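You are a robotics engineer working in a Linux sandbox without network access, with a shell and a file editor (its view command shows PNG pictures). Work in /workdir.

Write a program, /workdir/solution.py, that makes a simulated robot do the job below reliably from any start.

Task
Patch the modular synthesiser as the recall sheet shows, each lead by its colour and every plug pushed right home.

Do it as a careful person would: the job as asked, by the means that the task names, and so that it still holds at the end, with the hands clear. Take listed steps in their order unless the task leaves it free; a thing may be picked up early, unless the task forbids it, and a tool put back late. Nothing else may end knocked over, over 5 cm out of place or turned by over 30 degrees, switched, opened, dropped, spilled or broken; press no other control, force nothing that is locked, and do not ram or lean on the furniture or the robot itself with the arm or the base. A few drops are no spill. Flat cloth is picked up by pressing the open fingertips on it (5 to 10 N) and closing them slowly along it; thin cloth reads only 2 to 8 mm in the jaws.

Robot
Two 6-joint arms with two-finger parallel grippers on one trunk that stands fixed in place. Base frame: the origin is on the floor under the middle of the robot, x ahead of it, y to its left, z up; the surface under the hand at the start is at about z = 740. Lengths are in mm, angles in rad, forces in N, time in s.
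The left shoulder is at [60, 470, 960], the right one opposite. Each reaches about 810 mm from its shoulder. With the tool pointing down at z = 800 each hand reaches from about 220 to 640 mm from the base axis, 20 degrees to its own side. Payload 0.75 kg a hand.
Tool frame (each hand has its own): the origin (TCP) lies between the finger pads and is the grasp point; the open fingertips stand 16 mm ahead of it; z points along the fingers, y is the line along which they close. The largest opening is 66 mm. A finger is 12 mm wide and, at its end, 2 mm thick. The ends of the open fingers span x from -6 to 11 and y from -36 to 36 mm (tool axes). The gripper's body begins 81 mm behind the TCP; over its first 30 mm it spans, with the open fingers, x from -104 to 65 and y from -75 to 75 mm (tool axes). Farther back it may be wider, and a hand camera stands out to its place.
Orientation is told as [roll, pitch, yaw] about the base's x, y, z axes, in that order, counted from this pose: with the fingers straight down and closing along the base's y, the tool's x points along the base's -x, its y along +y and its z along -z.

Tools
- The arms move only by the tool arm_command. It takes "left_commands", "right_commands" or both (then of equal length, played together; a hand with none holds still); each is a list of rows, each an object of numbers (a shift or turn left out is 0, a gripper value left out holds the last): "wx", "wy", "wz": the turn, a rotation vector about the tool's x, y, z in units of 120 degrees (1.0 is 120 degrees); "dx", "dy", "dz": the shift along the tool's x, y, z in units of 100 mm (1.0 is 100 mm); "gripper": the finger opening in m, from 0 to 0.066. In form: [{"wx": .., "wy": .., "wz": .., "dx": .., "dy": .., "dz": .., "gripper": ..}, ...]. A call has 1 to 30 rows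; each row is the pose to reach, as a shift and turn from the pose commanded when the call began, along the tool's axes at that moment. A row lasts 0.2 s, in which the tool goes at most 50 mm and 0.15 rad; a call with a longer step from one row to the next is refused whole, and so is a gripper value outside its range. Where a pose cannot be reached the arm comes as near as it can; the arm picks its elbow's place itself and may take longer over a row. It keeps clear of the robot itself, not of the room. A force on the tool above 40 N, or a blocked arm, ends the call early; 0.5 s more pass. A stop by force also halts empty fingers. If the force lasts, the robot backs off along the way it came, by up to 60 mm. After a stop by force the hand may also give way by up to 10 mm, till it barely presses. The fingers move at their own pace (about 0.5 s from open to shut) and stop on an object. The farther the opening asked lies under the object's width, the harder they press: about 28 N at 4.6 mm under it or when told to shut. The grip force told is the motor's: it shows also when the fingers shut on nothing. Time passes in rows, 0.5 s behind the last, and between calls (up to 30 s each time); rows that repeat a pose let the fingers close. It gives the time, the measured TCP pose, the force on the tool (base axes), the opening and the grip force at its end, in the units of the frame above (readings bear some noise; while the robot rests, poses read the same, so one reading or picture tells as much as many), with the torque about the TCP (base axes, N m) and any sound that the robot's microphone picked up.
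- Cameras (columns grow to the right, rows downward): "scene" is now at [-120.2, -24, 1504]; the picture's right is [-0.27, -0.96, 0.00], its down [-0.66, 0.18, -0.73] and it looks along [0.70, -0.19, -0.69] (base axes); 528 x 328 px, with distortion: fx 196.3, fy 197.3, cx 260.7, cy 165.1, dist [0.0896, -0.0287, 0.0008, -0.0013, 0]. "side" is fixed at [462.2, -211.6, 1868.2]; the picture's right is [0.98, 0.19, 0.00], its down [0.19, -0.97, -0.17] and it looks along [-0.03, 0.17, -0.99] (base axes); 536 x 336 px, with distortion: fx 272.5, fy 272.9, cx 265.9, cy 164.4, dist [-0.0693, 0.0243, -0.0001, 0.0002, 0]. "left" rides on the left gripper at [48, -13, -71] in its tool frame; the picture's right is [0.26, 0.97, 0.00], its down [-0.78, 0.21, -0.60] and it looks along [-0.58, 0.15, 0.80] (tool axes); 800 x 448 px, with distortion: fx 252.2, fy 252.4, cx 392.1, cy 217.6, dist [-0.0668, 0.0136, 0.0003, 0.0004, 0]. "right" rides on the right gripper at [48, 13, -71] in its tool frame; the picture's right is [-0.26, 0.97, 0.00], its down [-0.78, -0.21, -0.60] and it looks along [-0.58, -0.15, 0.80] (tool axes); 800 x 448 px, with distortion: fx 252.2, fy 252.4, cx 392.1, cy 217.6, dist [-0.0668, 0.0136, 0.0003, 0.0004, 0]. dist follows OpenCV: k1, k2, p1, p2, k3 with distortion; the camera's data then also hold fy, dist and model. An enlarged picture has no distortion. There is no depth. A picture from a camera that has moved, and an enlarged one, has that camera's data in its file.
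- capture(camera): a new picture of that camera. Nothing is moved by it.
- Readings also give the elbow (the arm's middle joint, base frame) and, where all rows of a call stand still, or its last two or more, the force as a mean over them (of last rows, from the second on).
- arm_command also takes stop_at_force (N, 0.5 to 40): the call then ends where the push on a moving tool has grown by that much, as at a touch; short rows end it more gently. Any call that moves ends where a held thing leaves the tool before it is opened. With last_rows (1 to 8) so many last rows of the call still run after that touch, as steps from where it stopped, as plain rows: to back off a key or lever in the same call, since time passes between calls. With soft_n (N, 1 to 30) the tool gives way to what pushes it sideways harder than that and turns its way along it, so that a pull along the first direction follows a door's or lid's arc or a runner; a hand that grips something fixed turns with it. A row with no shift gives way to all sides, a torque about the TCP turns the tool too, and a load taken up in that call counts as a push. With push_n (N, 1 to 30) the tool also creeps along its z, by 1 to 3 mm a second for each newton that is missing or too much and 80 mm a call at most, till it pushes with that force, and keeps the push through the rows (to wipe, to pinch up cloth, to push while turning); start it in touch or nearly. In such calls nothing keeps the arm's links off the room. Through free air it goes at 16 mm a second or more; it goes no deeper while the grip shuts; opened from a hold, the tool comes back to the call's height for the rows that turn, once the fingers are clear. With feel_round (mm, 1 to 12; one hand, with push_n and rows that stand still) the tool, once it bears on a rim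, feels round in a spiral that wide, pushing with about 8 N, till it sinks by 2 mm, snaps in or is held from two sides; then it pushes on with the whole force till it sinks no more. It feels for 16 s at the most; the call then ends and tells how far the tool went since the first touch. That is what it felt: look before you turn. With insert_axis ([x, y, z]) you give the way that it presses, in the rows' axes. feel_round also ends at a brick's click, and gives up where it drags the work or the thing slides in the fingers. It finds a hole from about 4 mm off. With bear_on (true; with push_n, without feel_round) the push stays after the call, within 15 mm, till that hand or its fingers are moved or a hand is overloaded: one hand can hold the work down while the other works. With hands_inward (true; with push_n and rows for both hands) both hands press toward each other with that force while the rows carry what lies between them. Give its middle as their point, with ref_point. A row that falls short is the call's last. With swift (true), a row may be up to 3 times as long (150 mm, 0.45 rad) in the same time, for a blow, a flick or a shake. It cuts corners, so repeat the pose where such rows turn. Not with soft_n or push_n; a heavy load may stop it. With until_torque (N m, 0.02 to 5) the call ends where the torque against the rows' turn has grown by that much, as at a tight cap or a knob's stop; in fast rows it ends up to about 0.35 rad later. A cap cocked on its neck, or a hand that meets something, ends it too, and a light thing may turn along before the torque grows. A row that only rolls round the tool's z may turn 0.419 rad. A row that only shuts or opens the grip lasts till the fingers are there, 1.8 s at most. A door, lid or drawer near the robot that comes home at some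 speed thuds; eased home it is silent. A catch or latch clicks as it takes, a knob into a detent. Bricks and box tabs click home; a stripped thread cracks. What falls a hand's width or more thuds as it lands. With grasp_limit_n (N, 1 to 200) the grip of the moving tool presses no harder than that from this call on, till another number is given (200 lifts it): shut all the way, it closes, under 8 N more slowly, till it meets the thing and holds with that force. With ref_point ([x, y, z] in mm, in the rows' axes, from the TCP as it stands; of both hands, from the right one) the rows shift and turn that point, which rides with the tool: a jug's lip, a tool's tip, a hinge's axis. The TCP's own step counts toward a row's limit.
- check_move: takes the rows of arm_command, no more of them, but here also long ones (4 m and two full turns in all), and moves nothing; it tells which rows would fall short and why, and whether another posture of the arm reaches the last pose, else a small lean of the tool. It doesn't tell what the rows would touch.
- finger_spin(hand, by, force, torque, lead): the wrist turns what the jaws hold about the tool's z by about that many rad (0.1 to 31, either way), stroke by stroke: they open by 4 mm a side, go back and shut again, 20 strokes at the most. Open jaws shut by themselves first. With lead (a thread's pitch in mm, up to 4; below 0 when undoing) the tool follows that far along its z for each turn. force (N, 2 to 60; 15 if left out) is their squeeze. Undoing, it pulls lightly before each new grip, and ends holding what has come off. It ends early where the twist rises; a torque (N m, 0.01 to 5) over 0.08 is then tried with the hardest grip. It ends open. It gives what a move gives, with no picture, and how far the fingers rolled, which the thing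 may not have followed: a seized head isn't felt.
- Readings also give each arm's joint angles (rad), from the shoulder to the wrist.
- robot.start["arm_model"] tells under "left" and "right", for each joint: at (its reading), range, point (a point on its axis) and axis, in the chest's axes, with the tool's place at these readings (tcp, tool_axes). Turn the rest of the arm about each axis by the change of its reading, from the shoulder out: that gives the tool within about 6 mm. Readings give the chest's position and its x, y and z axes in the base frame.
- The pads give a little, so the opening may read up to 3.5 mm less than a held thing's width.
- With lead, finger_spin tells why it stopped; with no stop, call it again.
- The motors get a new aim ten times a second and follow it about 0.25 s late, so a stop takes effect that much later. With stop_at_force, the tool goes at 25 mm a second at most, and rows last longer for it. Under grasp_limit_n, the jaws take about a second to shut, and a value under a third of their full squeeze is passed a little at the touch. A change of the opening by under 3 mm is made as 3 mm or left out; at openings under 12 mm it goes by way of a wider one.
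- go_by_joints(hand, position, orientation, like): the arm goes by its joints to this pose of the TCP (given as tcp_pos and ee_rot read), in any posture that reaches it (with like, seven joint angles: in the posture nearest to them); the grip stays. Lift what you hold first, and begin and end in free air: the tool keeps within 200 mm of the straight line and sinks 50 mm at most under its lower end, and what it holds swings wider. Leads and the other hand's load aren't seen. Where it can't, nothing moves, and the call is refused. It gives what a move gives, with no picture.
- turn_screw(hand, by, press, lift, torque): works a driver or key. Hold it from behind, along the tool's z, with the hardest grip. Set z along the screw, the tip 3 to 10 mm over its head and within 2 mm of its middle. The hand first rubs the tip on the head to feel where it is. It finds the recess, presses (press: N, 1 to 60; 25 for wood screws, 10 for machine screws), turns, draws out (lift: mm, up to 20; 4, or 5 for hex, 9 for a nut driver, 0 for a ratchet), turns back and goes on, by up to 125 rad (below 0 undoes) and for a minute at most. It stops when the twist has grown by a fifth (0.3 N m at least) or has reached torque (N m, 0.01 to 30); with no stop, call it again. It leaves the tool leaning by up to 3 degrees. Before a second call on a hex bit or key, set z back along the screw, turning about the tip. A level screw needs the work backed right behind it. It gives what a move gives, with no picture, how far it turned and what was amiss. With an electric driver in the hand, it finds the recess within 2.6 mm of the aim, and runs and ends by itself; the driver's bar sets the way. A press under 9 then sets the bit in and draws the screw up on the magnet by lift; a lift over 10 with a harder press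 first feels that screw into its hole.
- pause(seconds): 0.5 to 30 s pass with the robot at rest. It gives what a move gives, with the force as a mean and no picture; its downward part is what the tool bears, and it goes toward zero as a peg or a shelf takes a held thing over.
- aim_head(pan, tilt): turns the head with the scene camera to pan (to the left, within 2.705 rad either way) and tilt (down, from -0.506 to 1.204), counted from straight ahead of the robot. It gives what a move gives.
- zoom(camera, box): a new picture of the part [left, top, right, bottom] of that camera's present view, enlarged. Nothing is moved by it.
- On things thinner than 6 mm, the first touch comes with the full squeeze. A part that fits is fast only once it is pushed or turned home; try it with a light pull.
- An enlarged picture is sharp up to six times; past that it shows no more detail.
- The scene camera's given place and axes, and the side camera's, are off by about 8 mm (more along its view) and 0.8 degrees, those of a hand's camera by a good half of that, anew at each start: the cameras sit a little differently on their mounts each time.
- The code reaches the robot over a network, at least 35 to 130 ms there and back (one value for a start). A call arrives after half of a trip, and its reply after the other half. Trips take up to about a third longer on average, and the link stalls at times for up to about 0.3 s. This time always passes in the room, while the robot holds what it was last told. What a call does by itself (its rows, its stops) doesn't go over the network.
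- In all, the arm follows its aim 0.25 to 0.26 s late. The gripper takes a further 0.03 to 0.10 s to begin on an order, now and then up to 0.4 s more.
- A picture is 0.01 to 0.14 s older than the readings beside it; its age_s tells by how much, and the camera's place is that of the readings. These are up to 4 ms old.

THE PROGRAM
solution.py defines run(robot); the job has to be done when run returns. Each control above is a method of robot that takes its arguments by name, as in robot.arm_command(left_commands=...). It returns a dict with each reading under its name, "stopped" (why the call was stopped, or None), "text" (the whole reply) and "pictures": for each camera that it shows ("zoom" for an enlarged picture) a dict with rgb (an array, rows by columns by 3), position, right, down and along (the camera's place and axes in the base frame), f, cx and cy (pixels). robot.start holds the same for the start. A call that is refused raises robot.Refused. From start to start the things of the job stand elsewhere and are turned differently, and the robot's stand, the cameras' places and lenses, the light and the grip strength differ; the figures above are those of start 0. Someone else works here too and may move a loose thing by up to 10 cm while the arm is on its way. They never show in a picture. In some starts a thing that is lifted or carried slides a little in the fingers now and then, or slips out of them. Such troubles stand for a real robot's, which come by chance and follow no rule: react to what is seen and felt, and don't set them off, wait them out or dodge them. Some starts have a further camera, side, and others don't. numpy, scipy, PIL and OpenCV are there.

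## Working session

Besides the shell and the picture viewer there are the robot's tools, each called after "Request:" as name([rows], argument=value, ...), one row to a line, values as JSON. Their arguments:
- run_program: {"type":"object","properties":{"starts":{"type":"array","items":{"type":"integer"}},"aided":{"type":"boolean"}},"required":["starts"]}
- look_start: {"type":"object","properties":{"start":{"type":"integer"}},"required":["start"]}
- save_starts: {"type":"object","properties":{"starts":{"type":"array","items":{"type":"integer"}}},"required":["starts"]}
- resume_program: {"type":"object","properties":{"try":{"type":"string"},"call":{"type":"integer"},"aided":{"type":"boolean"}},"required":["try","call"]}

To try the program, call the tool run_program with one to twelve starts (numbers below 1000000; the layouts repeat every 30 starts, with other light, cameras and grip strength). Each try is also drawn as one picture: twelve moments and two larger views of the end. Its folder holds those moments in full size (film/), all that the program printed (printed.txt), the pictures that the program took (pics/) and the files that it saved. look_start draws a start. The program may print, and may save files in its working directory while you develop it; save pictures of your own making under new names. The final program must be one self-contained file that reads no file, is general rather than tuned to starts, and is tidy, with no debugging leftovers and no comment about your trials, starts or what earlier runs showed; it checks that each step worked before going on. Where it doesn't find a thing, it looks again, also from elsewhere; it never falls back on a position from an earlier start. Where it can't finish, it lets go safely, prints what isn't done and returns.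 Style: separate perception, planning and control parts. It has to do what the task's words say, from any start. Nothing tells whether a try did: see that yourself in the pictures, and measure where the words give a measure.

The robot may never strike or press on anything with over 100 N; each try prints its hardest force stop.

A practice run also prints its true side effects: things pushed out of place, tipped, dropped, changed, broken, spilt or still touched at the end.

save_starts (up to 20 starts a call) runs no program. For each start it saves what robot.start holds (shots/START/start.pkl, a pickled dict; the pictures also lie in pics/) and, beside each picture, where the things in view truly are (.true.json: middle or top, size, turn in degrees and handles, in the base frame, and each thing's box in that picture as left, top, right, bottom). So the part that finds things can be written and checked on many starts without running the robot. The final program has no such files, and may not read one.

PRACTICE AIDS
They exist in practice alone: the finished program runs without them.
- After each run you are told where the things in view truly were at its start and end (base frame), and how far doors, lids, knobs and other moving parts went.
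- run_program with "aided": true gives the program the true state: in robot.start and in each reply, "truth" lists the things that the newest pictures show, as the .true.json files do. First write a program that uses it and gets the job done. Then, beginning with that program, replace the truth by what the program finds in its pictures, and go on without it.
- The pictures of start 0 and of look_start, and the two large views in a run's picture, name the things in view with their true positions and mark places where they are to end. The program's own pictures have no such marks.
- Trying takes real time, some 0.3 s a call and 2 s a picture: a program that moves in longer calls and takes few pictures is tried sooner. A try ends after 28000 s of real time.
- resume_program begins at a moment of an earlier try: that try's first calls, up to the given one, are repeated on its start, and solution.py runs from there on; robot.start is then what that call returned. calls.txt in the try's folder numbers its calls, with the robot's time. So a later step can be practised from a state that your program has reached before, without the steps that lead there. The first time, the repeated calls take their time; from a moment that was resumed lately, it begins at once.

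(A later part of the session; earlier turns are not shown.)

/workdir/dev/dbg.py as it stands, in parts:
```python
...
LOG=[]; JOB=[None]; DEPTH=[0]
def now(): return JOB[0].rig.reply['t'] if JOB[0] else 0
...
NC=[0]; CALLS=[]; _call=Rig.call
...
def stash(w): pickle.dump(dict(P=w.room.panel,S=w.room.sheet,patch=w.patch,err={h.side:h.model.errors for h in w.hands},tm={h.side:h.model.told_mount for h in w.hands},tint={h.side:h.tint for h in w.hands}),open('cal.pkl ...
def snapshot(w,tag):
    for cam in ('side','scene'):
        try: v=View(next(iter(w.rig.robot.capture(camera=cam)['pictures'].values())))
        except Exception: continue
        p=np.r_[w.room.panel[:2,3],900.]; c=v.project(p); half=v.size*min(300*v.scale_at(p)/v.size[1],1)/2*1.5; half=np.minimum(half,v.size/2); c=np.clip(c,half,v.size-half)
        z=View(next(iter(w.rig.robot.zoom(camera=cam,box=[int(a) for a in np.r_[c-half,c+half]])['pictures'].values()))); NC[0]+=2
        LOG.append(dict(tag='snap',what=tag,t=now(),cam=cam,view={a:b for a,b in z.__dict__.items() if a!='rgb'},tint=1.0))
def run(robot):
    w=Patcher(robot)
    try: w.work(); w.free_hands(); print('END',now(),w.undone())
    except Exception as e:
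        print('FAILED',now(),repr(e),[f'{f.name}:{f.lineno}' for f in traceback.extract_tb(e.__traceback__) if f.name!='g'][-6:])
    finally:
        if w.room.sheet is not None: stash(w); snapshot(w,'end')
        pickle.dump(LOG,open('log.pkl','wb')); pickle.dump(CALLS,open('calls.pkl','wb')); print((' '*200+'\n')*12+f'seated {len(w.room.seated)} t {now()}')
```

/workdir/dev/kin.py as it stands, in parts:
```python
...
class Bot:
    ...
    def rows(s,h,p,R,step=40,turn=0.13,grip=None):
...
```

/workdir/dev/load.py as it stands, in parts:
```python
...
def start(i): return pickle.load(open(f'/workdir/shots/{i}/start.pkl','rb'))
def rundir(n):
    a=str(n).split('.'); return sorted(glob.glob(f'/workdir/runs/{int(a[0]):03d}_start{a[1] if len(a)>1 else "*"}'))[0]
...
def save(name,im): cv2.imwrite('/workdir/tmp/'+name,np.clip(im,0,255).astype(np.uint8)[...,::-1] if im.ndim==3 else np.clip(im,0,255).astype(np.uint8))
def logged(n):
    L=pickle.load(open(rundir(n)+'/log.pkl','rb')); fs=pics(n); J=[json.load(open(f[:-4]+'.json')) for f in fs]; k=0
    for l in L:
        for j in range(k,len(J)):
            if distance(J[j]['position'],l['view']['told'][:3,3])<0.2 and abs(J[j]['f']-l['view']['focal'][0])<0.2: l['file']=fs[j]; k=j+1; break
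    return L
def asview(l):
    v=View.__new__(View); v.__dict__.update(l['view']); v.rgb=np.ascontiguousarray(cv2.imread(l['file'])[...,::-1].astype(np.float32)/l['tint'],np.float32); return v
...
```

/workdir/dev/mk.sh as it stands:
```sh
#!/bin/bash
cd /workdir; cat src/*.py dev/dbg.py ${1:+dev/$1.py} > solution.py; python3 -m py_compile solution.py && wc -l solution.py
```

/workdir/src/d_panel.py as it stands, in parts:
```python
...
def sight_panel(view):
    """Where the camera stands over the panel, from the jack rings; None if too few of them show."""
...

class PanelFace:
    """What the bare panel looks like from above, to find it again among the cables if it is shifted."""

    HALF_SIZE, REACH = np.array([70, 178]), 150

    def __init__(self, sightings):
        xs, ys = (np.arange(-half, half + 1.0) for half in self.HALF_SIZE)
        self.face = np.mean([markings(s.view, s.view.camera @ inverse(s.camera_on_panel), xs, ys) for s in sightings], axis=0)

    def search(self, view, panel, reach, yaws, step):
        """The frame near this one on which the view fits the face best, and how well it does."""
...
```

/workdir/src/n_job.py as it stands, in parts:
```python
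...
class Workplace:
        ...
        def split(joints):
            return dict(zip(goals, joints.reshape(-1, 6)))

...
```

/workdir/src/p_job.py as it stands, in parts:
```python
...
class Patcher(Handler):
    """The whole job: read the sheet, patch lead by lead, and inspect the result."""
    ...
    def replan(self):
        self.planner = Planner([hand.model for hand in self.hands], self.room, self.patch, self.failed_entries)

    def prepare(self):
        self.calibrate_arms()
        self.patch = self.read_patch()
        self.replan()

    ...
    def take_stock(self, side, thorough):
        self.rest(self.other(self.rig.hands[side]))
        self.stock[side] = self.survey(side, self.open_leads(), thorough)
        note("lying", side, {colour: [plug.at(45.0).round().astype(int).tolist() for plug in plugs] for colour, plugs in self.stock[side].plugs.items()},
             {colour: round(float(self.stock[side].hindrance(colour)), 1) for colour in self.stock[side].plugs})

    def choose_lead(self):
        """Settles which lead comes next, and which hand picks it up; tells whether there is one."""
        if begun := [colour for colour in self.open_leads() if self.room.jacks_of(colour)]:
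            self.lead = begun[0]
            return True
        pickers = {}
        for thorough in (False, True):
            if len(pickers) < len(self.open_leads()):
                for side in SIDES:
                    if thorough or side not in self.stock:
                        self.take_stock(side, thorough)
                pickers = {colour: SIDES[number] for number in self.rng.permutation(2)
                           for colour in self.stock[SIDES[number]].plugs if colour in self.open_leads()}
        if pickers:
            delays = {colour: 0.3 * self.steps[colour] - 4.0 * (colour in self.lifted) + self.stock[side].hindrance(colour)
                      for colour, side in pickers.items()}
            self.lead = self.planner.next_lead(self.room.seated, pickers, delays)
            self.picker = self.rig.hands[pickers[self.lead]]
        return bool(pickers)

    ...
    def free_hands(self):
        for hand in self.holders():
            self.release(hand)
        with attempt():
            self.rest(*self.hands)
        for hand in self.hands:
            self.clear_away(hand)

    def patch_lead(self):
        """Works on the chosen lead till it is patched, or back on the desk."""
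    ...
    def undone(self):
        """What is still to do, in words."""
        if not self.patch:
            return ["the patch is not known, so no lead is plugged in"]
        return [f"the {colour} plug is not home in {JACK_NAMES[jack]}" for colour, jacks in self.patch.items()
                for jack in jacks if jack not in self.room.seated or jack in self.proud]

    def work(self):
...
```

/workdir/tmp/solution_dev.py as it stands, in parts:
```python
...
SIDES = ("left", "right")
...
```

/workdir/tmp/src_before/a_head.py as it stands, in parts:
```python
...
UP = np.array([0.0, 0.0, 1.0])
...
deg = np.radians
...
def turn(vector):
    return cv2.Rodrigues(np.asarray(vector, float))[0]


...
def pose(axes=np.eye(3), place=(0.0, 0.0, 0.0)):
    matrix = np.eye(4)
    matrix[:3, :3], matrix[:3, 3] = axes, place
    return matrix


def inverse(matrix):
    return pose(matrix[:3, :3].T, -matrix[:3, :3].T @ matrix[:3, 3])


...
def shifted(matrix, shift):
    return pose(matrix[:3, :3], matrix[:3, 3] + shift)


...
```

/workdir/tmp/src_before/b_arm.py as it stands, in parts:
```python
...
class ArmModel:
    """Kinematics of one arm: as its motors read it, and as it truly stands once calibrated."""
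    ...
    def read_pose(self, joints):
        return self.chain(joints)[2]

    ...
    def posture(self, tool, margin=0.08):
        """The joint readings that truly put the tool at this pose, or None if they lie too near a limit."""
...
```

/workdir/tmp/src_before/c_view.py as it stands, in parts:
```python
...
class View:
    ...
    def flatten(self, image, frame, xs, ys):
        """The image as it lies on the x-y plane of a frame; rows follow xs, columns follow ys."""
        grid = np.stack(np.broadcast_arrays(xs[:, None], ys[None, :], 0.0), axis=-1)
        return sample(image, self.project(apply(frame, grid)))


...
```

View /workdir/tmp/m.png

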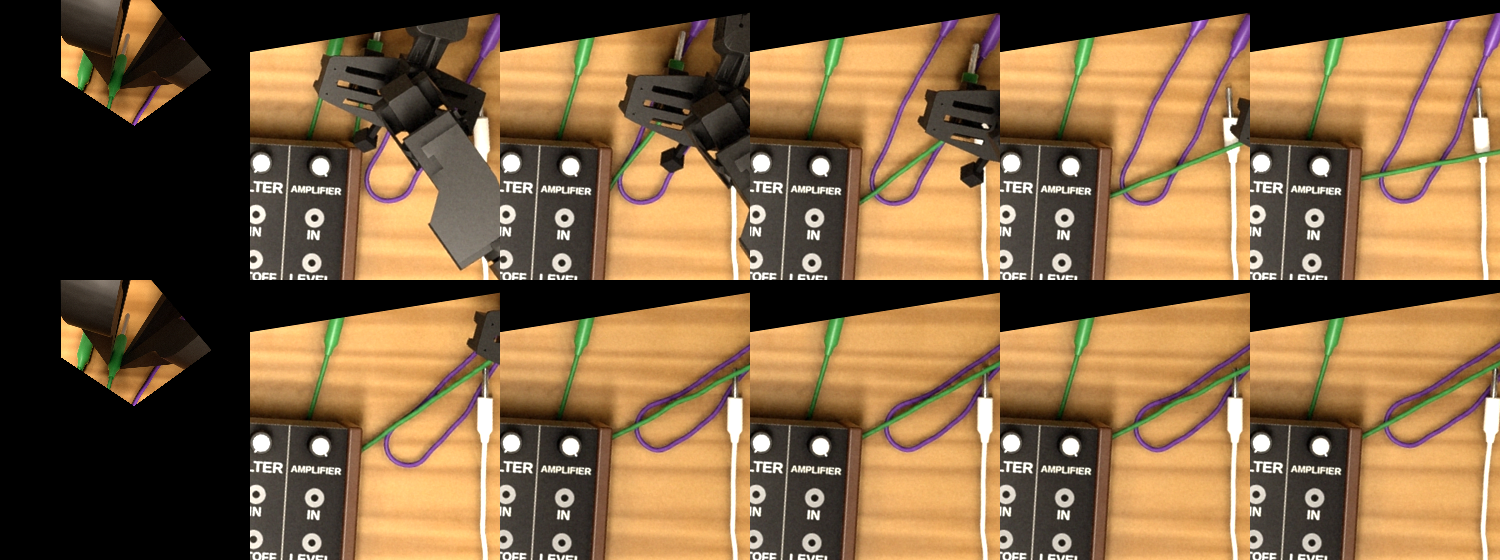

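```bash
cd /workdir; python3 - <<'EOF'
exec(open("dev/load.py").read()); import re
np.set_printoptions(precision=2,suppress=True,linewidth=200)
d=rundir('34.42'); C=pickle.load(open(d+'/calls.pkl','rb')); st=start(12); M={s:ArmModel(s,st) for s in SIDES}
for k,c in enumerate(C):
    if 'blocked' in c[3] or 'thud' in c[3]:
        m=re.search(r'row (\d+) \((\w+) hand',c[3])
        if not m: print(c[0],'thud only',c[1]); continue
        n,s=int(m[1]),m[2]; rows=c[2][s+'_commands']; q=rows[n-1]; aim=c[4][s][0]
        T=M[s].read_pose(aim)@pose(turn(np.array([q['wx'],q['wy'],q['wz']])*deg(120)),np.array([q['dx'],q['dy'],q['dz']])*100)
        a=M[s].posture(T,-1); j=C[k+1][4][s][1]
        print(c[0],s,n,len(rows),'cmd',T[:3,3].round(),'z',T[:3,2],'at',M[s].read_pose(j)[:3,3].round(),'joints',j,'lag',a-j,'thud' in c[3])
print(C[[k for k,c in enumerate(C) if 'blocked' in c[3]][0]][3][:900])
EOF
grep -n -E "^ *>|setback|HEARD|lying" runs/034_start42/printed.txt | sed -n 28,90p | cut -c1-150
```

```text
367 right 11 17 cmd [ 510. -150. 1042.] z [ 0.74 -0.57 -0.37] at [ 527. -154.  912.] joints [ 0.88  0.85  0.99 -0.92  1.47  1.45] lag [ 0.08 -0.19  0.06 -0.27  0.09  0.15] False
373 right 9 25 cmd [ 507.  -41. 1098.] z [ 0.92 -0.07 -0.39] at [521. -85. 925.] joints [ 0.97  0.83  1.01 -1.    1.28  1.45] lag [ 0.07 -0.24 -0.03 -0.12 -0.13  0.01] False
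379 right 9 22 cmd [ 509.    9. 1119.] z [ 0.9   0.2  -0.38] at [531. -41. 932.] joints [ 0.97  0.82  1.   -0.98  1.07  1.29] lag [ 0.05 -0.23 -0.07 -0.02 -0.16 -0.09] False
385 right 9 23 cmd [ 508.   12. 1140.] z [ 0.93  0.21 -0.29] at [534. -18. 944.] joints [ 0.98  0.81  1.   -1.05  0.98  1.06] lag [ 0.05 -0.24 -0.06 -0.08 -0.1  -0.13] False
391 right 10 23 cmd [ 449.   33. 1170.] z [ 1.    0.09 -0.03] at [511.   2. 986.] joints [ 1.07  0.81  1.   -1.32  1.09  1.18] lag [ 0.12 -0.2  -0.06 -0.21  0.02  0.05] False
397 right 9 23 cmd [ 435.   28. 1182.] z [ 0.94  0.19 -0.27] at [498.  10. 992.] joints [ 1.09  0.78  0.98 -1.2   1.08  0.95] lag [ 0.1  -0.28 -0.06  0.03 -0.02 -0.17] False
403 right 11 18 cmd [ 523. -203. 1152.] z [ 0.59 -0.17 -0.79] at [ 535. -121. 1012.] joints [ 0.86  0.68  0.9  -0.75  1.37  0.74] lag [-0.14 -0.27 -0.06  0.21  0.14 -0.1 ] False
1372 thud only arm_command
1841 thud only arm_command
1859 left 6 6 cmd [434.   2. 840.] z [ 0.71 -0.11 -0.7 ] at [431.   6. 817.] joints [ 1.09  0.79  1.38 -0.97  0.75  1.62] lag [ 0.   -0.04  0.01 -0.03 -0.    0.04] False
1885 left 4 6 cmd [434.   1. 847.] z [ 0.7  -0.12 -0.71] at [430.   6. 823.] joints [ 1.09  0.77  1.38 -0.96  0.74  1.62] lag [-0.   -0.04 -0.   -0.01  0.    0.02] False
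1909 left 6 6 cmd [434.   1. 848.] z [ 0.71 -0.11 -0.7 ] at [431.   6. 824.] joints [ 1.09  0.78  1.37 -0.96  0.76  1.62] lag [ 0.   -0.04  0.   -0.03  0.    0.03] False
2987 thud only arm_command
3946 thud only arm_command
t: 516.0
left_tcp_pos: [325.6, 425.6, 1062.5]
left_ee_rot: [-0.105, -0.201, -0.096]
left_contact_force: [1.5, -0.2, 1.0]
left_moment: [0.02, 0.06, 0.01]
left_finger_gap: 24.3
left_grip_force: 0.1
left_joint angles: [0.086, -0.429, 0.0, 2.002, 0.108, 1.372, -0.031]
left_elbow: [-11.0, 475.8, 1258.1]
right_tcp_pos: [526.7, -154.2, 912.3]
right_ee_rot: [-0.464, -0.829, -0.174]
right_contact_force: [-2.1, -2.3, -1.8]
right_moment: [0.0, 0.0, -0.02]
right_finger_gap: 12.2
right_grip_force: 32.8
right_joint angles: [0.88, 0.85, 0.0, 0.993, -0.923, 1.471, 1.445]
right_elbow: [228.1, -266.0, 1113.0]
right joints allow a turn about the tool's z of: [1.571, -4.363]
chest position: [-0.2, 0.1, 959.9]
chest axes: [[1.0, 0.0, 0.0], [0.0, 1.0, 0.0], [0.0, 0.0, 1.0]]
stops so far: 1
stopped in row 11 (right hand): the arm was blocked; the commanded pose is now the measured one
153:  >hand_over yellow right t=345 c=238
166:  >insert yellow left 2 t=376 c=254
180:>take_stock yellow left False t=415 c=278
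181:  lying left {'red': [[437, 496, 746], [410, 461, 746]], 'blue': [[552, 270, 747], [553, 315, 747]]} {'red': 0.0, 'blue': 0.0}
182:>patch_lead green t=420 c=282
184:  >pick green right t=423 c=283
193:setback: the right hand got a poor grip on the green plug
194:  >recover green t=439 c=301
195:>take_stock green left False t=445 c=308
196:  lying left {'red': [[437, 496, 746], [410, 461, 746]], 'blue': [[552, 270, 747], [553, 315, 747]]} {'red': 0.0, 'blue': 0.0}
197:>take_stock green right False t=451 c=312
198:  lying right {'white': [[528, -263, 748], [528, -308, 747]], 'green': [[606, -157, 747], [617, -116, 747]], 'purple': [[651, -237, 748], [630, -2
199:>patch_lead white t=459 c=317
201:  >pick white right t=459 c=317
210:setback: the right hand got a poor grip on the white plug
211:  >recover white t=477 c=336
212:>take_stock white left False t=483 c=343
213:  lying left {'red': [[437, 497, 746], [409, 461, 746]], 'blue': [[552, 270, 747], [552, 314, 747]]} {'red': 0.0, 'blue': 0.0}
214:>take_stock white right False t=489 c=347
215:  lying right {'white': [[528, -263, 748], [529, -305, 747]], 'green': [[616, -116, 747], [606, -156, 747]], 'purple': [[651, -237, 748], [630, -2
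216:>patch_lead green t=497 c=352
218:  >pick green right t=497 c=352
229:  >lift green right t=513 c=366
232:setback: a free move was cut short (stopped in row 11 (right hand): the arm was blocked; the commanded pose is now the measured one)
233:  >recover green t=516 c=371
237:  >hand_over green right t=516 c=372
241:setback: a free move was cut short (stopped in row 9 (right hand): the arm was blocked; the commanded pose is now the measured one)
242:  >recover green t=520 c=377
246:  >hand_over green right t=520 c=378
250:setback: a free move was cut short (stopped in row 9 (right hand): the arm was blocked; the commanded pose is now the measured one)
251:  >recover green t=523 c=383
256:  >hand_over green right t=523 c=384
260:setback: a free move was cut short (stopped in row 9 (right hand): the arm was blocked; the commanded pose is now the measured one)
261:  >recover green t=527 c=389
265:  >hand_over green right t=527 c=390
269:setback: a free move was cut short (stopped in row 10 (right hand): the arm was blocked; the commanded pose is now the measured one)
270:  >recover green t=531 c=395
275:  >hand_over green right t=531 c=396
279:setback: a free move was cut short (stopped in row 9 (right hand): the arm was blocked; the commanded pose is now the measured one)
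280:  >recover green t=534 c=401
284:  >lay_down green right t=534 c=402
287:setback: a free move was cut short (stopped in row 11 (right hand): the arm was blocked; the commanded pose is now the measured one)
288:>take_stock green left False t=544 c=410
289:  lying left {'red': [[437, 496, 746], [409, 461, 747]], 'blue': [[553, 314, 747], [552, 269, 748]]} {'red': 0.0, 'blue': 0.0}
290:>take_stock green right False t=549 c=414
291:  lying right {'white': [[528, -263, 748], [531, -306, 748]], 'green': [[615, -39, 746]], 'purple': [[651, -238, 748], [630, -277, 748]]} {'white'
292:>patch_lead green t=557 c=419
294:  >pick green right t=557 c=419
296:setback: no posture was found to pick up the green lead
297:  >recover green t=557 c=423
298:>take_stock green left False t=563 c=430
299:  lying left {'red': [[438, 496, 746], [410, 461, 746]], 'blue': [[552, 270, 748], [553, 314, 747]]} {'red': 0.0, 'blue': 0.0}
300:>take_stock green right False t=569 c=434
301:  lying right {'white': [[527, -262, 748], [530, -305, 748]], 'purple': [[651, -237, 748], [630, -277, 748]]} {'white': 0.0, 'purple': 0.0}
302:>take_stock green left True t=577 c=439
303:  lying left {'red': [[437, 496, 746], [409, 461, 746]], 'blue': [[552, 270, 748], [552, 314, 747]], 'green': [[621, -18, 746]]} {'red': 0.0, 'blu
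304:>take_stock green right True t=597 c=452
305:  lying right {'white': [[528, -263, 748], [531, -306, 748]], 'purple': [[651, -237, 748], [630, -277, 748]], 'green': [[455, -133, 747], [621, -1
306:>patch_lead green t=620 c=465
308:  >pick green left t=624 c=466
310:setback: no posture was found to pick up the green lead
311:  >recover green t=624 c=470
312:>take_stock green left False t=624 c=474
```

```bash
cd /workdir; python3 - <<'EOF'
exec(open("dev/load.py").read()); import re
for f in sorted(glob.glob('runs/0[23]*/cal.pkl')):
    c=pickle.load(open(f,'rb'))
    if len(c['err']['left'])==18: print(f[5:16],*[np.r_[np.degrees(c['err'][s][[1,2,6,7]]),c['err'][s][11]].round(1) for s in SIDES])
L=logged('34.42')
for k,l in enumerate(L):
    if l['tag']=='snap' and l['cam']=='side' and 'file' in l and k<420:
        v=asview(l); s=sight_panel(v)
        if s: F=v.camera@inverse(s.camera_on_panel); print(k,l['t'],len(s.jacks),F[:3,3].round(1),np.degrees(F[:2,2]).round(2))
EOF
```

```text
022_start0/ [-0.  -0.7 -0.6  0.4 -0.6] [ 0.5  0.  -0.3 -0.6 -0.5]
022_start31 [ 0.5 -0.4  0.2 -0.3 -0.2] [ 0.3  0.1  0.1 -0.4  0.1]
022_start33 [-0.1  0.1 -0.1  0.3  0.1] [-0.  -0.  -0.   0.1  0.5]
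022_start35 [0.  0.4 0.4 0.  1.1] [ 0.2 -0.3  0.1 -0.1 -0.5]
022_start37 [ 0.2 -0.4 -0.1  0.2 -0. ] [-0.  -0.3  0.1  0.2  0.5]
022_start4/ [-0.4 -0.3 -0.3  0.7 -1.1] [ 0.2 -0.   0.2 -0.3 -0.4]
025_start31 [ 0.5 -0.4  0.2 -0.3 -0.2] [ 0.3  0.   0.  -0.4  0.2]
025_start35 [-0.   0.4  0.5  0.1  1.4] [ 0.2 -0.2  0.1 -0.1 -0.4]
025_start37 [ 0.2 -0.5 -0.1  0.2 -0. ] [ 0.  -0.3  0.1  0.2  0.5]
026_start31 [ 0.5 -0.3  0.2 -0.3 -0.4] [ 0.2  0.1  0.  -0.4 -0.1]
026_start32 [ 0.1  0.2  0.1 -0.2  0.3] [ 0.1  0.2  0.2 -0.1 -0. ]
026_start33 [-0.1  0.1 -0.1  0.2 -0. ] [-0.1  0.  -0.   0.1  0.5]
026_start35 [0.1 0.4 0.4 0.  1.5] [ 0.2 -0.2  0.1 -0.1 -0.4]
028_start31 [ 0.5 -0.3  0.2 -0.3 -0.3] [ 0.3  0.1  0.  -0.4  0.1]
028_start32 [ 0.1  0.2  0.1 -0.1  0.2] [ 0.1  0.1  0.2 -0.2 -0.3]
028_start33 [-0.1  0.1 -0.1  0.2  0. ] [ 0.1 -0.   0.   0.1  0.2]
028_start35 [0.  0.4 0.4 0.1 1.3] [ 0.2 -0.2  0.1 -0.2 -0.6]
034_start41 [0.1 0.2 0.2 0.1 1.3] [ 0.6 -0.4 -0.6 -0.5  0.7]
034_start42 [ 0.4 -0.5  0.3 -0.3 -0.4] [-0.3  0.5  0.1  0.   0.8]
034_start43 [-0.   0.2 -0.1 -0.   0.3] [ 0.1 -0.  -0.1 -0.3 -0.5]
034_start44 [-0.3 -0.1 -0.   0.4  0.7] [ 0.2 -0.2 -0.3 -0.2  0.2]
034_start45 [-0.   0.1 -0.1  0.2  0.4] [-0.1 -0.4  0.1  0.3  0.7]
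034_start46 [-0.1  0.4  0.1 -0.   0.7] [ 0.  -0.2 -0.   0.1  0. ]
28 142.6 14 [436.7  58.2 798.4] [-0.67  0.09]
36 172.6 14 [436.6  58.1 797.7] [-0.76  0.19]
44 203.7 14 [436.7  58.2 798.1] [-0.82  0.18]
52 234.8 14 [436.6  58.2 798. ] [-0.84  0.39]
60 265.6 14 [436.8  58.2 798.4] [-0.77  0.03]
91 414.6 13 [436.7  58.2 798.3] [-0.95  0.21]
99 439.2 13 [436.6  58.2 798. ] [-0.92  0.26]
101 445.2 13 [436.6  58.2 798.1] [-0.95  0.23]
111 477.1 13 [436.6  58.2 798. ] [-0.89  0.24]
113 483.2 13 [436.6  58.2 798.1] [-0.92  0.2 ]
124 516.0 11 [436.7  58.2 798.1] [-0.81  0.24]
136 530.6 9 [465.2  67.  798.2] [0.55 1.66]
139 534.1 10 [465.3  67.1 798.1] [-1.13  0.99]
142 543.8 13 [465.3  67.  798.2] [-1.01  0.17]
148 556.9 13 [465.3  67.  798.1] [-1.1   0.22]
150 563.0 13 [465.2  67.  798. ] [-1.09  0.25]
168 624.2 13 [465.3  67.  798.1] [-1.07  0.27]
170 624.2 13 [465.3  67.  798.3] [-1.05  0.18]
191 700.0 13 [468.7  70.5 798.1] [-0.91  0.25]
193 709.0 13 [468.6  70.5 797.7] [-0.97  0.38]
213 779.8 13 [468.9  70.6 797.9] [-1.03  0.25]
215 788.7 13 [468.8  70.6 798. ] [-1.04  0.44]
221 802.3 13 [468.8  70.6 797.7] [-1.02  0.49]
223 808.2 13 [468.8  70.6 798. ] [-1.06  0.42]
229 822.2 13 [468.8  70.6 797.9] [-1.03  0.4 ]
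231 828.1 13 [468.8  70.6 797.9] [-1.07  0.45]
249 889.3 13 [468.8  70.6 798.1] [-0.98  0.39]
251 889.3 13 [468.8  70.6 797.9] [-0.97  0.41]
271 960.0 13 [469.5  71.  797.5] [-1.27  0.44]
273 968.9 13 [469.5  71.  798. ] [-1.29  0.44]
295 1043.5 13 [469.4  71.  797.7] [-1.26  0.51]
297 1049.7 13 [469.5  71.  797.9] [-1.26  0.49]
318 1126.3 13 [472.2  74.4 797.4] [-0.97  0.39]
320 1135.4 13 [472.3  74.5 797.4] [-1.08  0.46]
380 1281.3 10 [472.4  74.4 798.6] [-0.98  0.21]
```

```bash
cd /workdir; python3 - <<'EOF'
exec(open("dev/load.py").read())
L=logged('34.42'); ims=[]
ks=[k for k,l in enumerate(L) if l['tag']=='snap' and l['cam']=='side' and 'file' in l and 110<k<150]+[380]
for k in ks[-10:]:
    v=asview(L[k]); xs=np.arange(700,420,-1.0); yy=np.arange(60,-240,-1.0)
    im=v.flatten(v.rgb,pose(place=[0,0,744.]),xs,yy); im=np.clip(im*1.3,0,255).astype(np.uint8).copy(); cv2.putText(im,f"{k} t{L[k]['t']:.0f}",(5,20),0,0.6,(255,255,0),2); ims.append(im)
save('m.png',np.vstack([np.hstack(ims[:5]),np.hstack(ims[5:])]))
EOF
```

```text
(no output)
```

View /workdir/tmp/m.png

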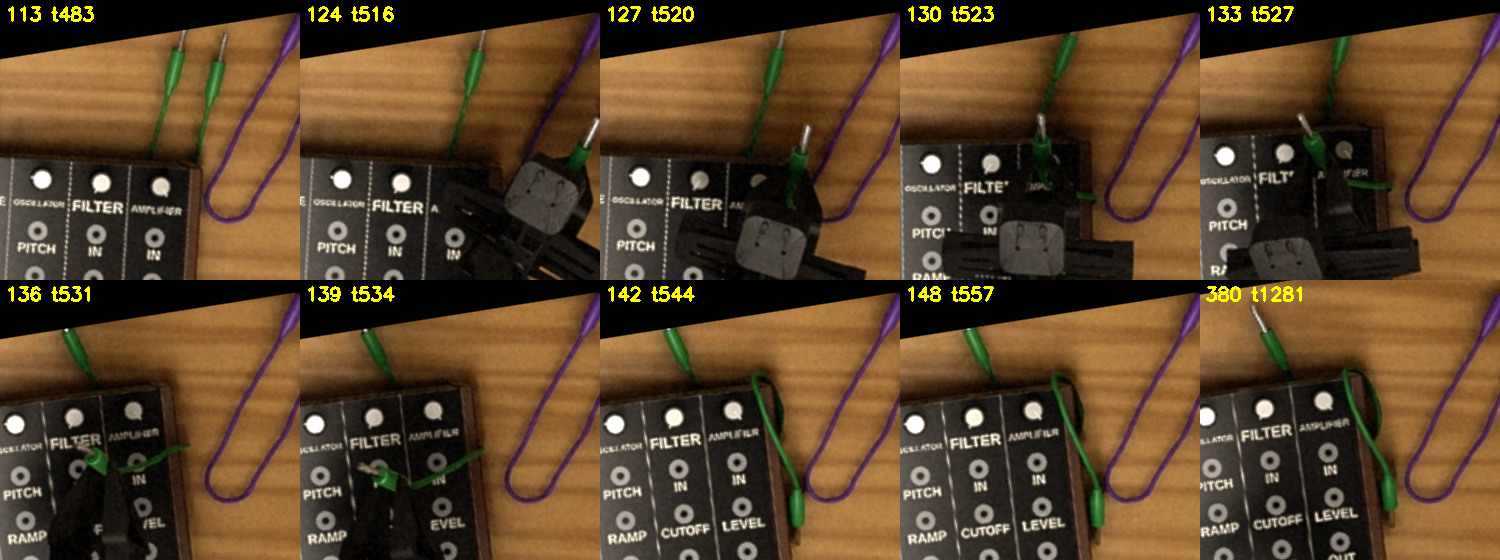

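```bash
cd /workdir; sed -n '183,193p;200,210p;217,231p' runs/034_start42/printed.txt | cut -c1-150; grep -c "" runs/034_start4*/printed.txt; for s in 41 43 44 45 46; do echo $s; grep -B3 "poor grip" runs/034_start$s/printed.txt | grep -v setback | cut -c1-120 | head -12; done
```

```text
  plan green [('left', 4), ('left', 10)]
  >pick green right t=423 c=283
    chose at 2.67
    fit#95 0.90 [-0.1 -0.2 -0.3] 0.6
    fit#96 0.91 [-0.1  0.5  0.8] 0.1
    fit#97 0.87 [-0.4  0.1  0.4] 0.2
    down [0.5 2.2 3.5] [-0.9  1.6  7.5]
    grip#98 right 1.5 0.54
    grip#98 right 4.0 0.71
    holds at 41.8 slant -74.5 [1.9 5.4] 12.3
setback: the right hand got a poor grip on the green plug
  plan white [('left', 1), ('left', 6)]
  >pick white right t=459 c=317
    chose at 0.16
    fit#107 0.94 [ 1.5 -0.1  4.1] 1.3
    fit#108 0.90 [-0.5 -0.2 -2.5] 0.3
    fit#109 0.95 [ 0.8  0.2 -0.5] 1.4
    down [1.2 0.9 0.4] [-3.2 -1.9  0.5]
    grip#110 right 1.5 0.66
    grip#110 right 4.0 0.89
    holds at 6.5 slant -89.6 [1.8 1. ] 4.8
setback: the right hand got a poor grip on the white plug
  plan green [('left', 4), ('left', 10)]
  >pick green right t=497 c=352
    chose at 2.63
    fit#119 0.92 [-1.1 -1.3  0.7] 1.2
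    fit#120 0.94 [0.  0.1 0.1] 0.1
    fit#121 0.91 [-0.8  0.2  0.4] 0.3
    down [-0.6  2.4  3.8] [-5.3 -3.2  4. ]
    grip#122 right 1.5 0.61
    grip#122 right 4.0 0.72
    holds at 43.5 slant -75.5 [1.9 5.2] 12.2
    grip#123 right 0.3 0.74
    holds at 43.5 slant -75.5 [1.9 5.3] 12.2
  >lift green right t=513 c=366
    chose at 0.47
    STOPPED stopped in row 11 (right hand): the arm was blocked; the commanded pose is now the measure
runs/034_start41/printed.txt:655
runs/034_start42/printed.txt:2762
runs/034_start43/printed.txt:875
runs/034_start44/printed.txt:605
runs/034_start45/printed.txt:920
runs/034_start46/printed.txt:550
41
    fit#198 1.00 [0.8 8.2 0.3] 0.4
    grip#199 right 1.5 0.77
    holds at 40.6 slant 51.2 [ 0.4 16.3] 12.2
43
44
45
    fit#57 0.80 [ 0.1 -0.1 -0. ] 0.5
    grip#58 right 1.5 0.80
    holds at 6.7 slant -69.1 [ 0.2 10.6] 5.0
46
```

```bash
cd /workdir; cat >> dev/dbg.py <<'EOF'
import base64, zlib
STATES={}
def _enc(o):
    if isinstance(o,np.random.Generator): return o
    if type(o).__name__ in ('Patcher','Rig','Hand','ArmModel','View','Room','Block','Stock','Plug','PanelFace'):
        return ('@',type(o).__name__,{k:_enc(v) for k,v in o.__dict__.items() if k not in ('robot','reply','rgb','planner','picker') and not (k=='hands' and isinstance(v,list))})
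    if type(o) is dict: return {k:_enc(v) for k,v in o.items()}
    if type(o) is list: return [_enc(v) for v in o]
    return o
def _dec(o):
    if type(o) is tuple and len(o)==3 and isinstance(o[0],str) and o[0]=='@':
        x=object.__new__(globals()[o[1]]); x.__dict__.update({k:_dec(v) for k,v in o[2].items()}); return x
    if type(o) is dict: return {k:_dec(v) for k,v in o.items()}
    if type(o) is list: return [_dec(v) for v in o]
    return o
def keep(w,tag): STATES[NC[0],tag]=zlib.compress(pickle.dumps((_enc(w),w.picker and w.picker.side,NC[0],tag,w.rig.reply['t'])),1)
def _keeper(name):
    f=getattr(Patcher,name)
    def g(self,*a,**k): keep(self,name); return f(self,*a,**k)
    setattr(Patcher,name,g)
for _n in ('advance','choose_lead','inspect'): _keeper(_n)
RESUME=None
def restore(robot):
    e,picker,NC[0],tag,t=pickle.loads(zlib.decompress(base64.b64decode(RESUME))); w=_dec(e)
    w.rig.robot=robot; w.rig.reply=dict(t=t,stopped=None); w.hands=list(w.rig.hands.values()); w.picker=w.rig.hands.get(picker); JOB[0]=w
    for k,v in DEFAULTS().items(): w.__dict__.setdefault(k,v)
    w.replan(); return w,tag
def DEFAULTS(): return dict(freed=set(),tugs=collections.Counter())
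def job(w,tag):
    if tag=='advance': w.patch_lead()
    w.work(); w.free_hands(); print('END',now(),w.undone())
def run(robot):
    w,tag=restore(robot) if RESUME else (Patcher(robot),None); JOB[0]=w; t0=time.time()
    try: job(w,tag)
    except Exception as e:
        print('FAILED',now(),repr(e),[f'{f.name}:{f.lineno}' for f in traceback.extract_tb(e.__traceback__) if f.name!='g'][-6:])
    finally:
        if w.room.sheet is not None: stash(w); snapshot(w,'end')
        pickle.dump(STATES,open('states.pkl','wb'))
        pickle.dump(LOG,open('log.pkl','wb')); pickle.dump(CALLS,open('calls.pkl','wb')); print((' '*200+'\n')*12+f'seated {len(w.room.seated)} t {now()} real {time.time()-t0:.0f}')
EOF
python3 - <<'EOF'
s=open('/workdir/dev/dbg.py').read(); i=s.index('def run(robot):'); j=s.index('import base64'); open('/workdir/dev/dbg.py','w').write(s[:i]+s[j:])
EOF
cat > dev/res.py <<'EOF'
# usage: res.py run.start [call [exNN]] : lists the kept states, or builds a solution.py that goes on from one
import sys,pickle,base64,glob,os
a=sys.argv[1].split('.'); d=sorted(glob.glob(f'/workdir/runs/{int(a[0]):03d}_start{a[1] if len(a)>1 else "*"}'))[0]; S=pickle.load(open(d+'/states.pkl','rb'))
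if len(sys.argv)<3: print(' '.join(f'{c}{t[0]}' for c,t in S)); sys.exit()
k=[k for k in S if k[0]==int(sys.argv[2])][-1]; os.system('/workdir/dev/mk.sh '+(sys.argv[3] if len(sys.argv)>3 else ''))
open('/workdir/solution.py','a').write('\nRESUME=%r\n'%base64.b64encode(S[k]).decode()); print(os.path.basename(d),k,len(S[k]))
EOF
cat > dev/ex20.py <<'EOF'
def job(w,tag):
    w.prepare()
    for side in SIDES: w.take_stock(side,False)
    keep(w,'x'); print('calls',NC[0])
EOF
dev/mk.sh ex20
```

```text
2362 solution.py
```

Request:
run_program(starts=[8,9,42,28])

```text
start 8: the program ran to its end; ended at 91 s after 55 calls; force stops 0; side effects: none; picture: runs/040_start8/film.png
truly, at the start (base frame, mm): yellow patch lead middle [472.0, 217.0, 743.0]; yellow patch plug middle [587.0, 273.0, 747.0], turned 106.0 degrees; yellow patch plug middle [600.0, 230.0, 747.0], turned 106.0 degrees; white patch lead middle [383.0, -393.0, 743.0]; white patch plug middle [506.0, -361.0, 747.0], turned 94.0 degrees; white patch plug middle [510.0, -406.0, 747.0], turned 94.0 degrees; blue patch lead middle [367.0, 171.0, 744.0]; blue patch plug middle [480.0, 235.0, 747.0], turned 105.0 degrees; blue patch plug middle [494.0, 183.0, 747.0], turned 106.0 degrees; green patch lead middle [456.0, -227.0, 743.0]; green patch plug middle [582.0, -249.0, 747.0], turned 70.0 degrees; green patch plug middle [566.0, -291.0, 747.0], turned 70.0 degrees; red patch lead middle [267.0, 484.0, 743.0]; red patch plug middle [386.0, 439.0, 747.0], turned 59.0 degrees; red patch plug middle [363.0, 400.0, 747.0], turned 59.0 degrees; purple patch lead middle [302.0, -551.0, 743.0]
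truly, at the end (base frame, mm): yellow patch lead middle [472.0, 217.0, 743.0]; yellow patch plug middle [587.0, 273.0, 747.0], turned 106.0 degrees; yellow patch plug middle [600.0, 230.0, 747.0], turned 106.0 degrees; white patch lead middle [383.0, -393.0, 743.0]; white patch plug middle [506.0, -361.0, 747.0], turned 94.0 degrees; white patch plug middle [510.0, -406.0, 747.0], turned 94.0 degrees; blue patch lead middle [367.0, 171.0, 744.0]; blue patch plug middle [480.0, 235.0, 747.0], turned 105.0 degrees; blue patch plug middle [494.0, 183.0, 747.0], turned 106.0 degrees; green patch lead middle [456.0, -227.0, 743.0]; green patch plug middle [582.0, -249.0, 747.0], turned 70.0 degrees; green patch plug middle [566.0, -291.0, 747.0], turned 70.0 degrees; red patch lead middle [267.0, 484.0, 743.0]; red patch plug middle [386.0, 439.0, 747.0], turned 59.0 degrees; red patch plug middle [363.0, 400.0, 747.0], turned 59.0 degrees; purple patch lead middle [302.0, -551.0, 743.0]
10, 748]]} {'white': 0.0, 'green': 0.0, 'purple': 0.0}
calls 51
                                                                                                                                                                                                        
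                                                                                                                                                                                                        
                                                                                                                                                                                                        
                                                                                                                                                                                                        
                                                                                                                                                                                                        
                                                                                                                                                                                                        
                                                                                                                                                                                                        
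                                                                                                                                                                                                        
                                                                                                                                                                                                        
                                                                                                                                                                                                        
                                                                                                                                                                                                        
                                                                                                                                                                                                        
seated 0 t 89.4 real 73

start 9: the program ran to its end; ended at 87 s after 55 calls; force stops 0; side effects: none; picture: runs/040_start9/film.png
truly, at the start (base frame, mm): yellow patch lead middle [343.0, 341.0, 743.0]; yellow patch plug middle [471.0, 356.0, 747.0], turned 87.0 degrees; yellow patch plug middle [468.0, 311.0, 747.0], turned 87.0 degrees; white patch lead middle [513.0, -233.0, 743.0]; white patch plug middle [639.0, -210.0, 747.0], turned 90.0 degrees; white patch plug middle [639.0, -255.0, 747.0], turned 90.0 degrees; blue patch lead middle [467.0, 95.0, 743.0]; blue patch plug middle [573.0, 167.0, 747.0], turned 115.0 degrees; blue patch plug middle [591.0, 126.0, 747.0], turned 115.0 degrees; green patch lead middle [343.0, -260.0, 743.0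]; green patch plug middle [470.0, -238.0, 747.0], turned 86.0 degrees; green patch plug middle [468.0, -282.0, 747.0], turned 90.0 degrees; red patch lead middle [445.0, 434.0, 743.0]; red patch plug middle [571.0, 454.0, 747.0], turned 89.0 degrees; red patch plug middle [570.0, 409.0, 747.0], turned 89.0 degrees; purple patch lead middle [525.0, -349.0, 743.0]
truly, at the end (base frame, mm): yellow patch lead middle [343.0, 341.0, 743.0]; yellow patch plug middle [471.0, 356.0, 747.0], turned 87.0 degrees; yellow patch plug middle [468.0, 311.0, 747.0], turned 87.0 degrees; white patch lead middle [513.0, -233.0, 743.0]; white patch plug middle [639.0, -210.0, 747.0], turned 90.0 degrees; white patch plug middle [639.0, -255.0, 747.0], turned 90.0 degrees; blue patch lead middle [467.0, 95.0, 743.0]; blue patch plug middle [573.0, 167.0, 747.0], turned 115.0 degrees; blue patch plug middle [591.0, 126.0, 747.0], turned 115.0 degrees; green patch lead middle [343.0, -260.0, 743.0]; green patch plug middle [470.0, -238.0, 747.0], turned 86.0 degrees; green patch plug middle [468.0, -282.0, 747.0], turned 90.0 degrees; red patch lead middle [445.0, 434.0, 743.0]; red patch plug middle [571.0, 454.0, 747.0], turned 89.0 degrees; red patch plug middle [570.0, 409.0, 747.0], turned 89.0 degrees; purple patch lead middle [525.0, -349.0, 743.0]
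47, 747]]} {'white': 3.0, 'green': 0.0, 'purple': 0.0}
calls 51
                                                                                                                                                                                                        
                                                                                                                                                                                                        
                                                                                                                                                                                                        
                                                                                                                                                                                                        
                                                                                                                                                                                                        
                                                                                                                                                                                                        
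                                                                                                                                                                                                        
                                                                                                                                                                                                        
                                                                                                                                                                                                        
                                                                                                                                                                                                        
                                                                                                                                                                                                        
                                                                                                                                                                                                        
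seated 0 t 85.3 real 70

start 42: the program ran to its end; ended at 94 s after 58 calls; force stops 0; side effects: none; picture: runs/040_start42/film.png
truly, at the start (base frame, mm): yellow patch lead middle [468.0, 372.0, 743.0]; yellow patch plug middle [592.0, 402.0, 747.0], turned 94.0 degrees; yellow patch plug middle [595.0, 357.0, 747.0], turned 94.0 degrees; white patch lead middle [416.0, -291.0, 743.0]; white patch plug middle [540.0, -260.0, 747.0], turned 94.0 degrees; white patch plug middle [543.0, -305.0, 747.0], turned 94.0 degrees; blue patch lead middle [433.0, 293.0, 743.0]; blue patch plug middle [559.0, 316.0, 747.0], turned 90.0 degrees; blue patch plug middle [559.0, 271.0, 747.0], turned 90.0 degrees; green patch lead middle [498.0, -108.0, 743.0]; green patch plug middle [626.0, -116.0, 747.0], turned 76.0 degrees; green patch plug middle [615.0, -160.0, 747.0], turned 76.0 degrees; red patch lead middle [328.0, 550.0, 743.0]; red patch plug middle [441.0, 491.0, 747.0], turned 52.0 degrees; red patch plug middle [414.0, 455.0, 747.0], turned 52.0 degrees; purple patch lead middle [539.0, -200.0, 743.0]
truly, at the end (base frame, mm): yellow patch lead middle [468.0, 372.0, 743.0]; yellow patch plug middle [592.0, 402.0, 747.0], turned 94.0 degrees; yellow patch plug middle [595.0, 357.0, 747.0], turned 94.0 degrees; white patch lead middle [416.0, -291.0, 743.0]; white patch plug middle [540.0, -260.0, 747.0], turned 94.0 degrees; white patch plug middle [543.0, -305.0, 747.0], turned 94.0 degrees; blue patch lead middle [433.0, 293.0, 743.0]; blue patch plug middle [559.0, 316.0, 747.0], turned 90.0 degrees; blue patch plug middle [559.0, 271.0, 747.0], turned 90.0 degrees; green patch lead middle [498.0, -108.0, 743.0]; green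 patch plug middle [626.0, -116.0, 747.0], turned 76.0 degrees; green patch plug middle [615.0, -160.0, 747.0], turned 76.0 degrees; red patch lead middle [328.0, 550.0, 743.0]; red patch plug middle [441.0, 491.0, 747.0], turned 52.0 degrees; red patch plug middle [414.0, 455.0, 747.0], turned 52.0 degrees; purple patch lead middle [539.0, -200.0, 743.0]
17, 747]]} {'white': 0.0, 'purple': 0.0, 'green': 0.0}
calls 54
                                                                                                                                                                                                        
                                                                                                                                                                                                        
                                                                                                                                                                                                        
                                                                                                                                                                                                        
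                                                                                                                                                                                                        
                                                                                                                                                                                                        
                                                                                                                                                                                                        
                                                                                                                                                                                                        
                                                                                                                                                                                                        
                                                                                                                                                                                                        
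                                                                                                                                                                                                        
                                                                                                                                                                                                        
seated 0 t 92.4 real 75

start 28: the program ran to its end; ended at 90 s after 55 calls; force stops 0; side effects: none; picture: runs/040_start28/film.png
truly, at the start (base frame, mm): yellow patch lead middle [495.0, 140.0, 743.0]; yellow patch plug middle [588.0, 230.0, 747.0], turned 125.0 degrees; yellow patch plug middle [612.0, 192.0, 747.0], turned 123.0 degrees; white patch lead middle [367.0, -381.0, 743.0]; white patch plug middle [492.0, -357.0, 747.0], turned 90.0 degrees; white patch plug middle [492.0, -402.0, 747.0], turned 90.0 degrees; blue patch lead middle [291.0, 251.0, 744.0]; blue patch plug middle [417.0, 278.0, 747.0], turned 86.0 degrees; blue patch plug middle [418.0, 231.0, 747.0], turned 93.0 degrees; green patch lead middle [423.0, -218.0, 743.0]; green patch plug middle [548.0, -244.0, 747.0], turned 70.0 degrees; green patch plug middle [531.0, -286.0, 747.0], turned 67.0 degrees; red patch lead middle [413.0, 281.0, 743.0]; red patch plug middle [520.0, 351.0, 747.0], turned 113.0 degrees; red patch plug middle [537.0, 310.0, 747.0], turned 113.0 degrees; purple patch lead middle [315.0, -457.0, 743.0]
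truly, at the end (base frame, mm): yellow patch lead middle [495.0, 140.0, 743.0]; yellow patch plug middle [588.0, 230.0, 747.0], turned 125.0 degrees; yellow patch plug middle [612.0, 192.0, 747.0], turned 123.0 degrees; white patch lead middle [367.0, -381.0, 743.0]; white patch plug middle [492.0, -357.0, 747.0], turned 90.0 degrees; white patch plug middle [492.0, -402.0, 747.0], turned 90.0 degrees; blue patch lead middle [291.0, 251.0, 744.0]; blue patch plug middle [417.0, 278.0, 747.0], turned 86.0 degrees; blue patch plug middle [418.0, 231.0, 747.0], turned 93.0 degrees; green patch lead middle [423.0, -218.0, 743.0]; green patch plug middle [548.0, -244.0, 747.0], turned 70.0 degrees; green patch plug middle [531.0, -286.0, 747.0], turned 67.0 degrees; red patch lead middle [413.0, 281.0, 743.0]; red patch plug middle [520.0, 351.0, 747.0], turned 113.0 degrees; red patch plug middle [537.0, 310.0, 747.0], turned 113.0 degrees; purple patch lead middle [315.0, -457.0, 743.0]
12, 748]]} {'white': 0.0, 'green': 0.0, 'purple': 0.0}
calls 51
                                                                                                                                                                                                        
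                                                                                                                                                                                                        
                                                                                                                                                                                                        
                                                                                                                                                                                                        
                                                                                                                                                                                                        
                                                                                                                                                                                                        
                                                                                                                                                                                                        
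                                                                                                                                                                                                        
                                                                                                                                                                                                        
                                                                                                                                                                                                        
                                                                                                                                                                                                        
                                                                                                                                                                                                        
seated 0 t 89.3 real 74
```

```bash
cd /workdir; for s in 8 9 42 28; do grep -h -E "^ *(panel|lying)" runs/040_start$s/printed.txt | cut -c1-230; done; python3 - <<'EOF'
exec(open("dev/load.py").read())
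ims=[]
for s,sg in ((8,-1),(9,1),(42,-1),(28,-1),(28,1)):
    L=logged(f'40.{s}'); P=pickle.load(open(rundir(f'40.{s}')+'/cal.pkl','rb'))['P']; F=shifted(P,-56*UP)
    l=[l for l in L if l['tag']=='survey' and l['side']==('left' if sg>0 else 'right')][-1]; v=asview(l)
    xs=np.arange(260,-90,-1.0); yy=np.arange(sg*190+140,sg*190-140,-1.0)
    im=np.clip(v.flatten(v.rgb,F,xs,yy)*1.3,0,255).astype(np.uint8).copy()
    cv2.rectangle(im,(int(yy[0]-181),260-108),(int(yy[0]+181),260+70),(0,255,255),1); cv2.putText(im,str(s),(5,20),0,0.6,(255,255,0),2); ims.append(im)
save('m.png',np.hstack(ims))
EOF
```

```text
  panel [396.2 -48.4 800. ] 0.110555985385826 0.5961356018656211
  lying left {'yellow': [[589, 263, 746], [600, 219, 747], [509, 240, 747]], 'blue': [[493, 175, 747], [480, 227, 747]], 'red': [[390, 438, 748], [367, 401, 747]]} {'yellow': 3.0, 'blue': 1.5, 'red': 0.0}
  lying right {'white': [[494, -368, 747], [497, -413, 747]], 'green': [[573, -254, 747], [557, -296, 747]], 'purple': [[416, -554, 748], [408, -510, 748]]} {'white': 0.0, 'green': 0.0, 'purple': 0.0}
  panel [392.3  12.1 800. ] 5.115686939859069 0.7270187478511555
  lying left {'yellow': [[454, 321, 746], [455, 366, 746]], 'red': [[552, 420, 747], [552, 465, 747]], 'blue': [[561, 176, 746], [581, 135, 746]]} {'yellow': 0.0, 'red': 0.0, 'blue': 0.0}
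  lying right {'white': [[636, -243, 747], [635, -198, 748]], 'green': [[466, -274, 747], [468, -230, 748]], 'purple': [[647, -303, 747], [653, -347, 747]]} {'white': 3.0, 'green': 0.0, 'purple': 0.0}
  panel [420.4  57.3 800. ] -3.92001596892744 0.413103491543688
  lying left {'yellow': [[589, 355, 747], [587, 400, 747]], 'blue': [[552, 270, 747], [552, 315, 747]], 'red': [[438, 496, 747], [410, 461, 747]]} {'yellow': 0.0, 'blue': 0.0, 'red': 0.0}
  lying right {'white': [[530, -308, 748], [528, -263, 748]], 'purple': [[654, -237, 747], [632, -277, 747]], 'green': [[605, -160, 747], [617, -117, 747]]} {'white': 0.0, 'purple': 0.0, 'green': 0.0}
  panel [362.  -55.2 800. ] 4.806972695919641 0.4229541778550119
  lying left {'blue': [[414, 230, 747], [414, 277, 747]], 'red': [[534, 305, 747], [516, 347, 747]], 'yellow': [[585, 225, 746], [609, 187, 746]]} {'blue': 0.0, 'red': 0.0, 'yellow': 0.0}
  lying right {'white': [[486, -360, 747], [486, -404, 747]], 'green': [[526, -285, 747], [543, -243, 747]], 'purple': [[436, -469, 748], [424, -512, 748]]} {'white': 0.0, 'green': 0.0, 'purple': 0.0}
```

View /workdir/tmp/m.png

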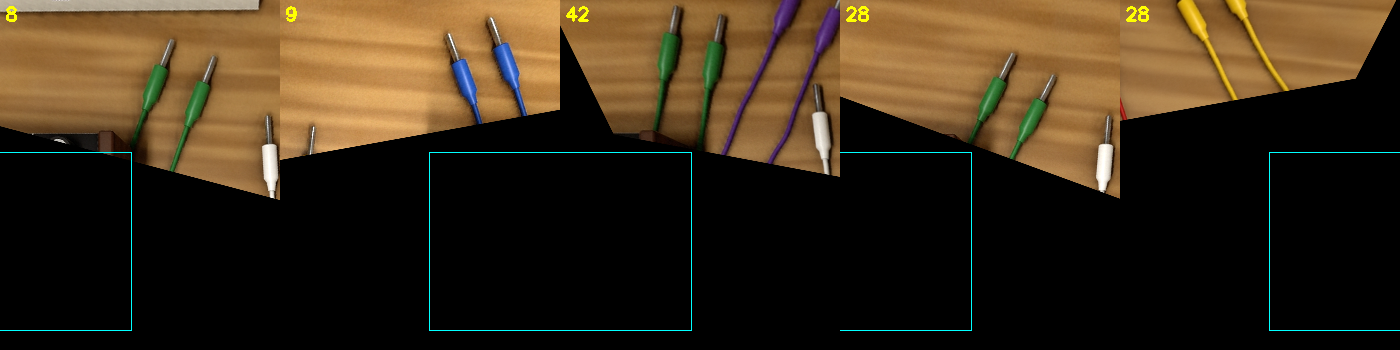

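```bash
cd /workdir; python3 - <<'EOF'
exec(open("dev/load.py").read())
ims=[]
for s,sg in ((8,-1),(8,1),(9,1),(42,-1),(28,-1),(28,1)):
    L=logged(f'40.{s}'); P=pickle.load(open(rundir(f'40.{s}')+'/cal.pkl','rb'))['P']; F=shifted(P,-56*UP)
    ls=[l for l in L if l['tag']=='survey' and l['side']==('left' if sg>0 else 'right')]
    xs=np.arange(260,-90,-1.0); yy=np.arange(sg*200+120,sg*200-120,-1.0)
    a,b=[(v:=asview(l)).flatten(v.rgb,F,xs,yy) for l in ls]; im=np.where(a.sum(2,keepdims=True)>1,a,b)
    im=np.clip(im*1.3,0,255).astype(np.uint8).copy()
    cv2.rectangle(im,(int(yy[0]-181),260-108),(int(yy[0]+181),260+70),(0,255,255),1); cv2.putText(im,str(s),(5,20),0,0.6,(255,255,0),2); ims.append(im)
save('m.png',np.hstack(ims))
EOF
```

```text
(no output)
```

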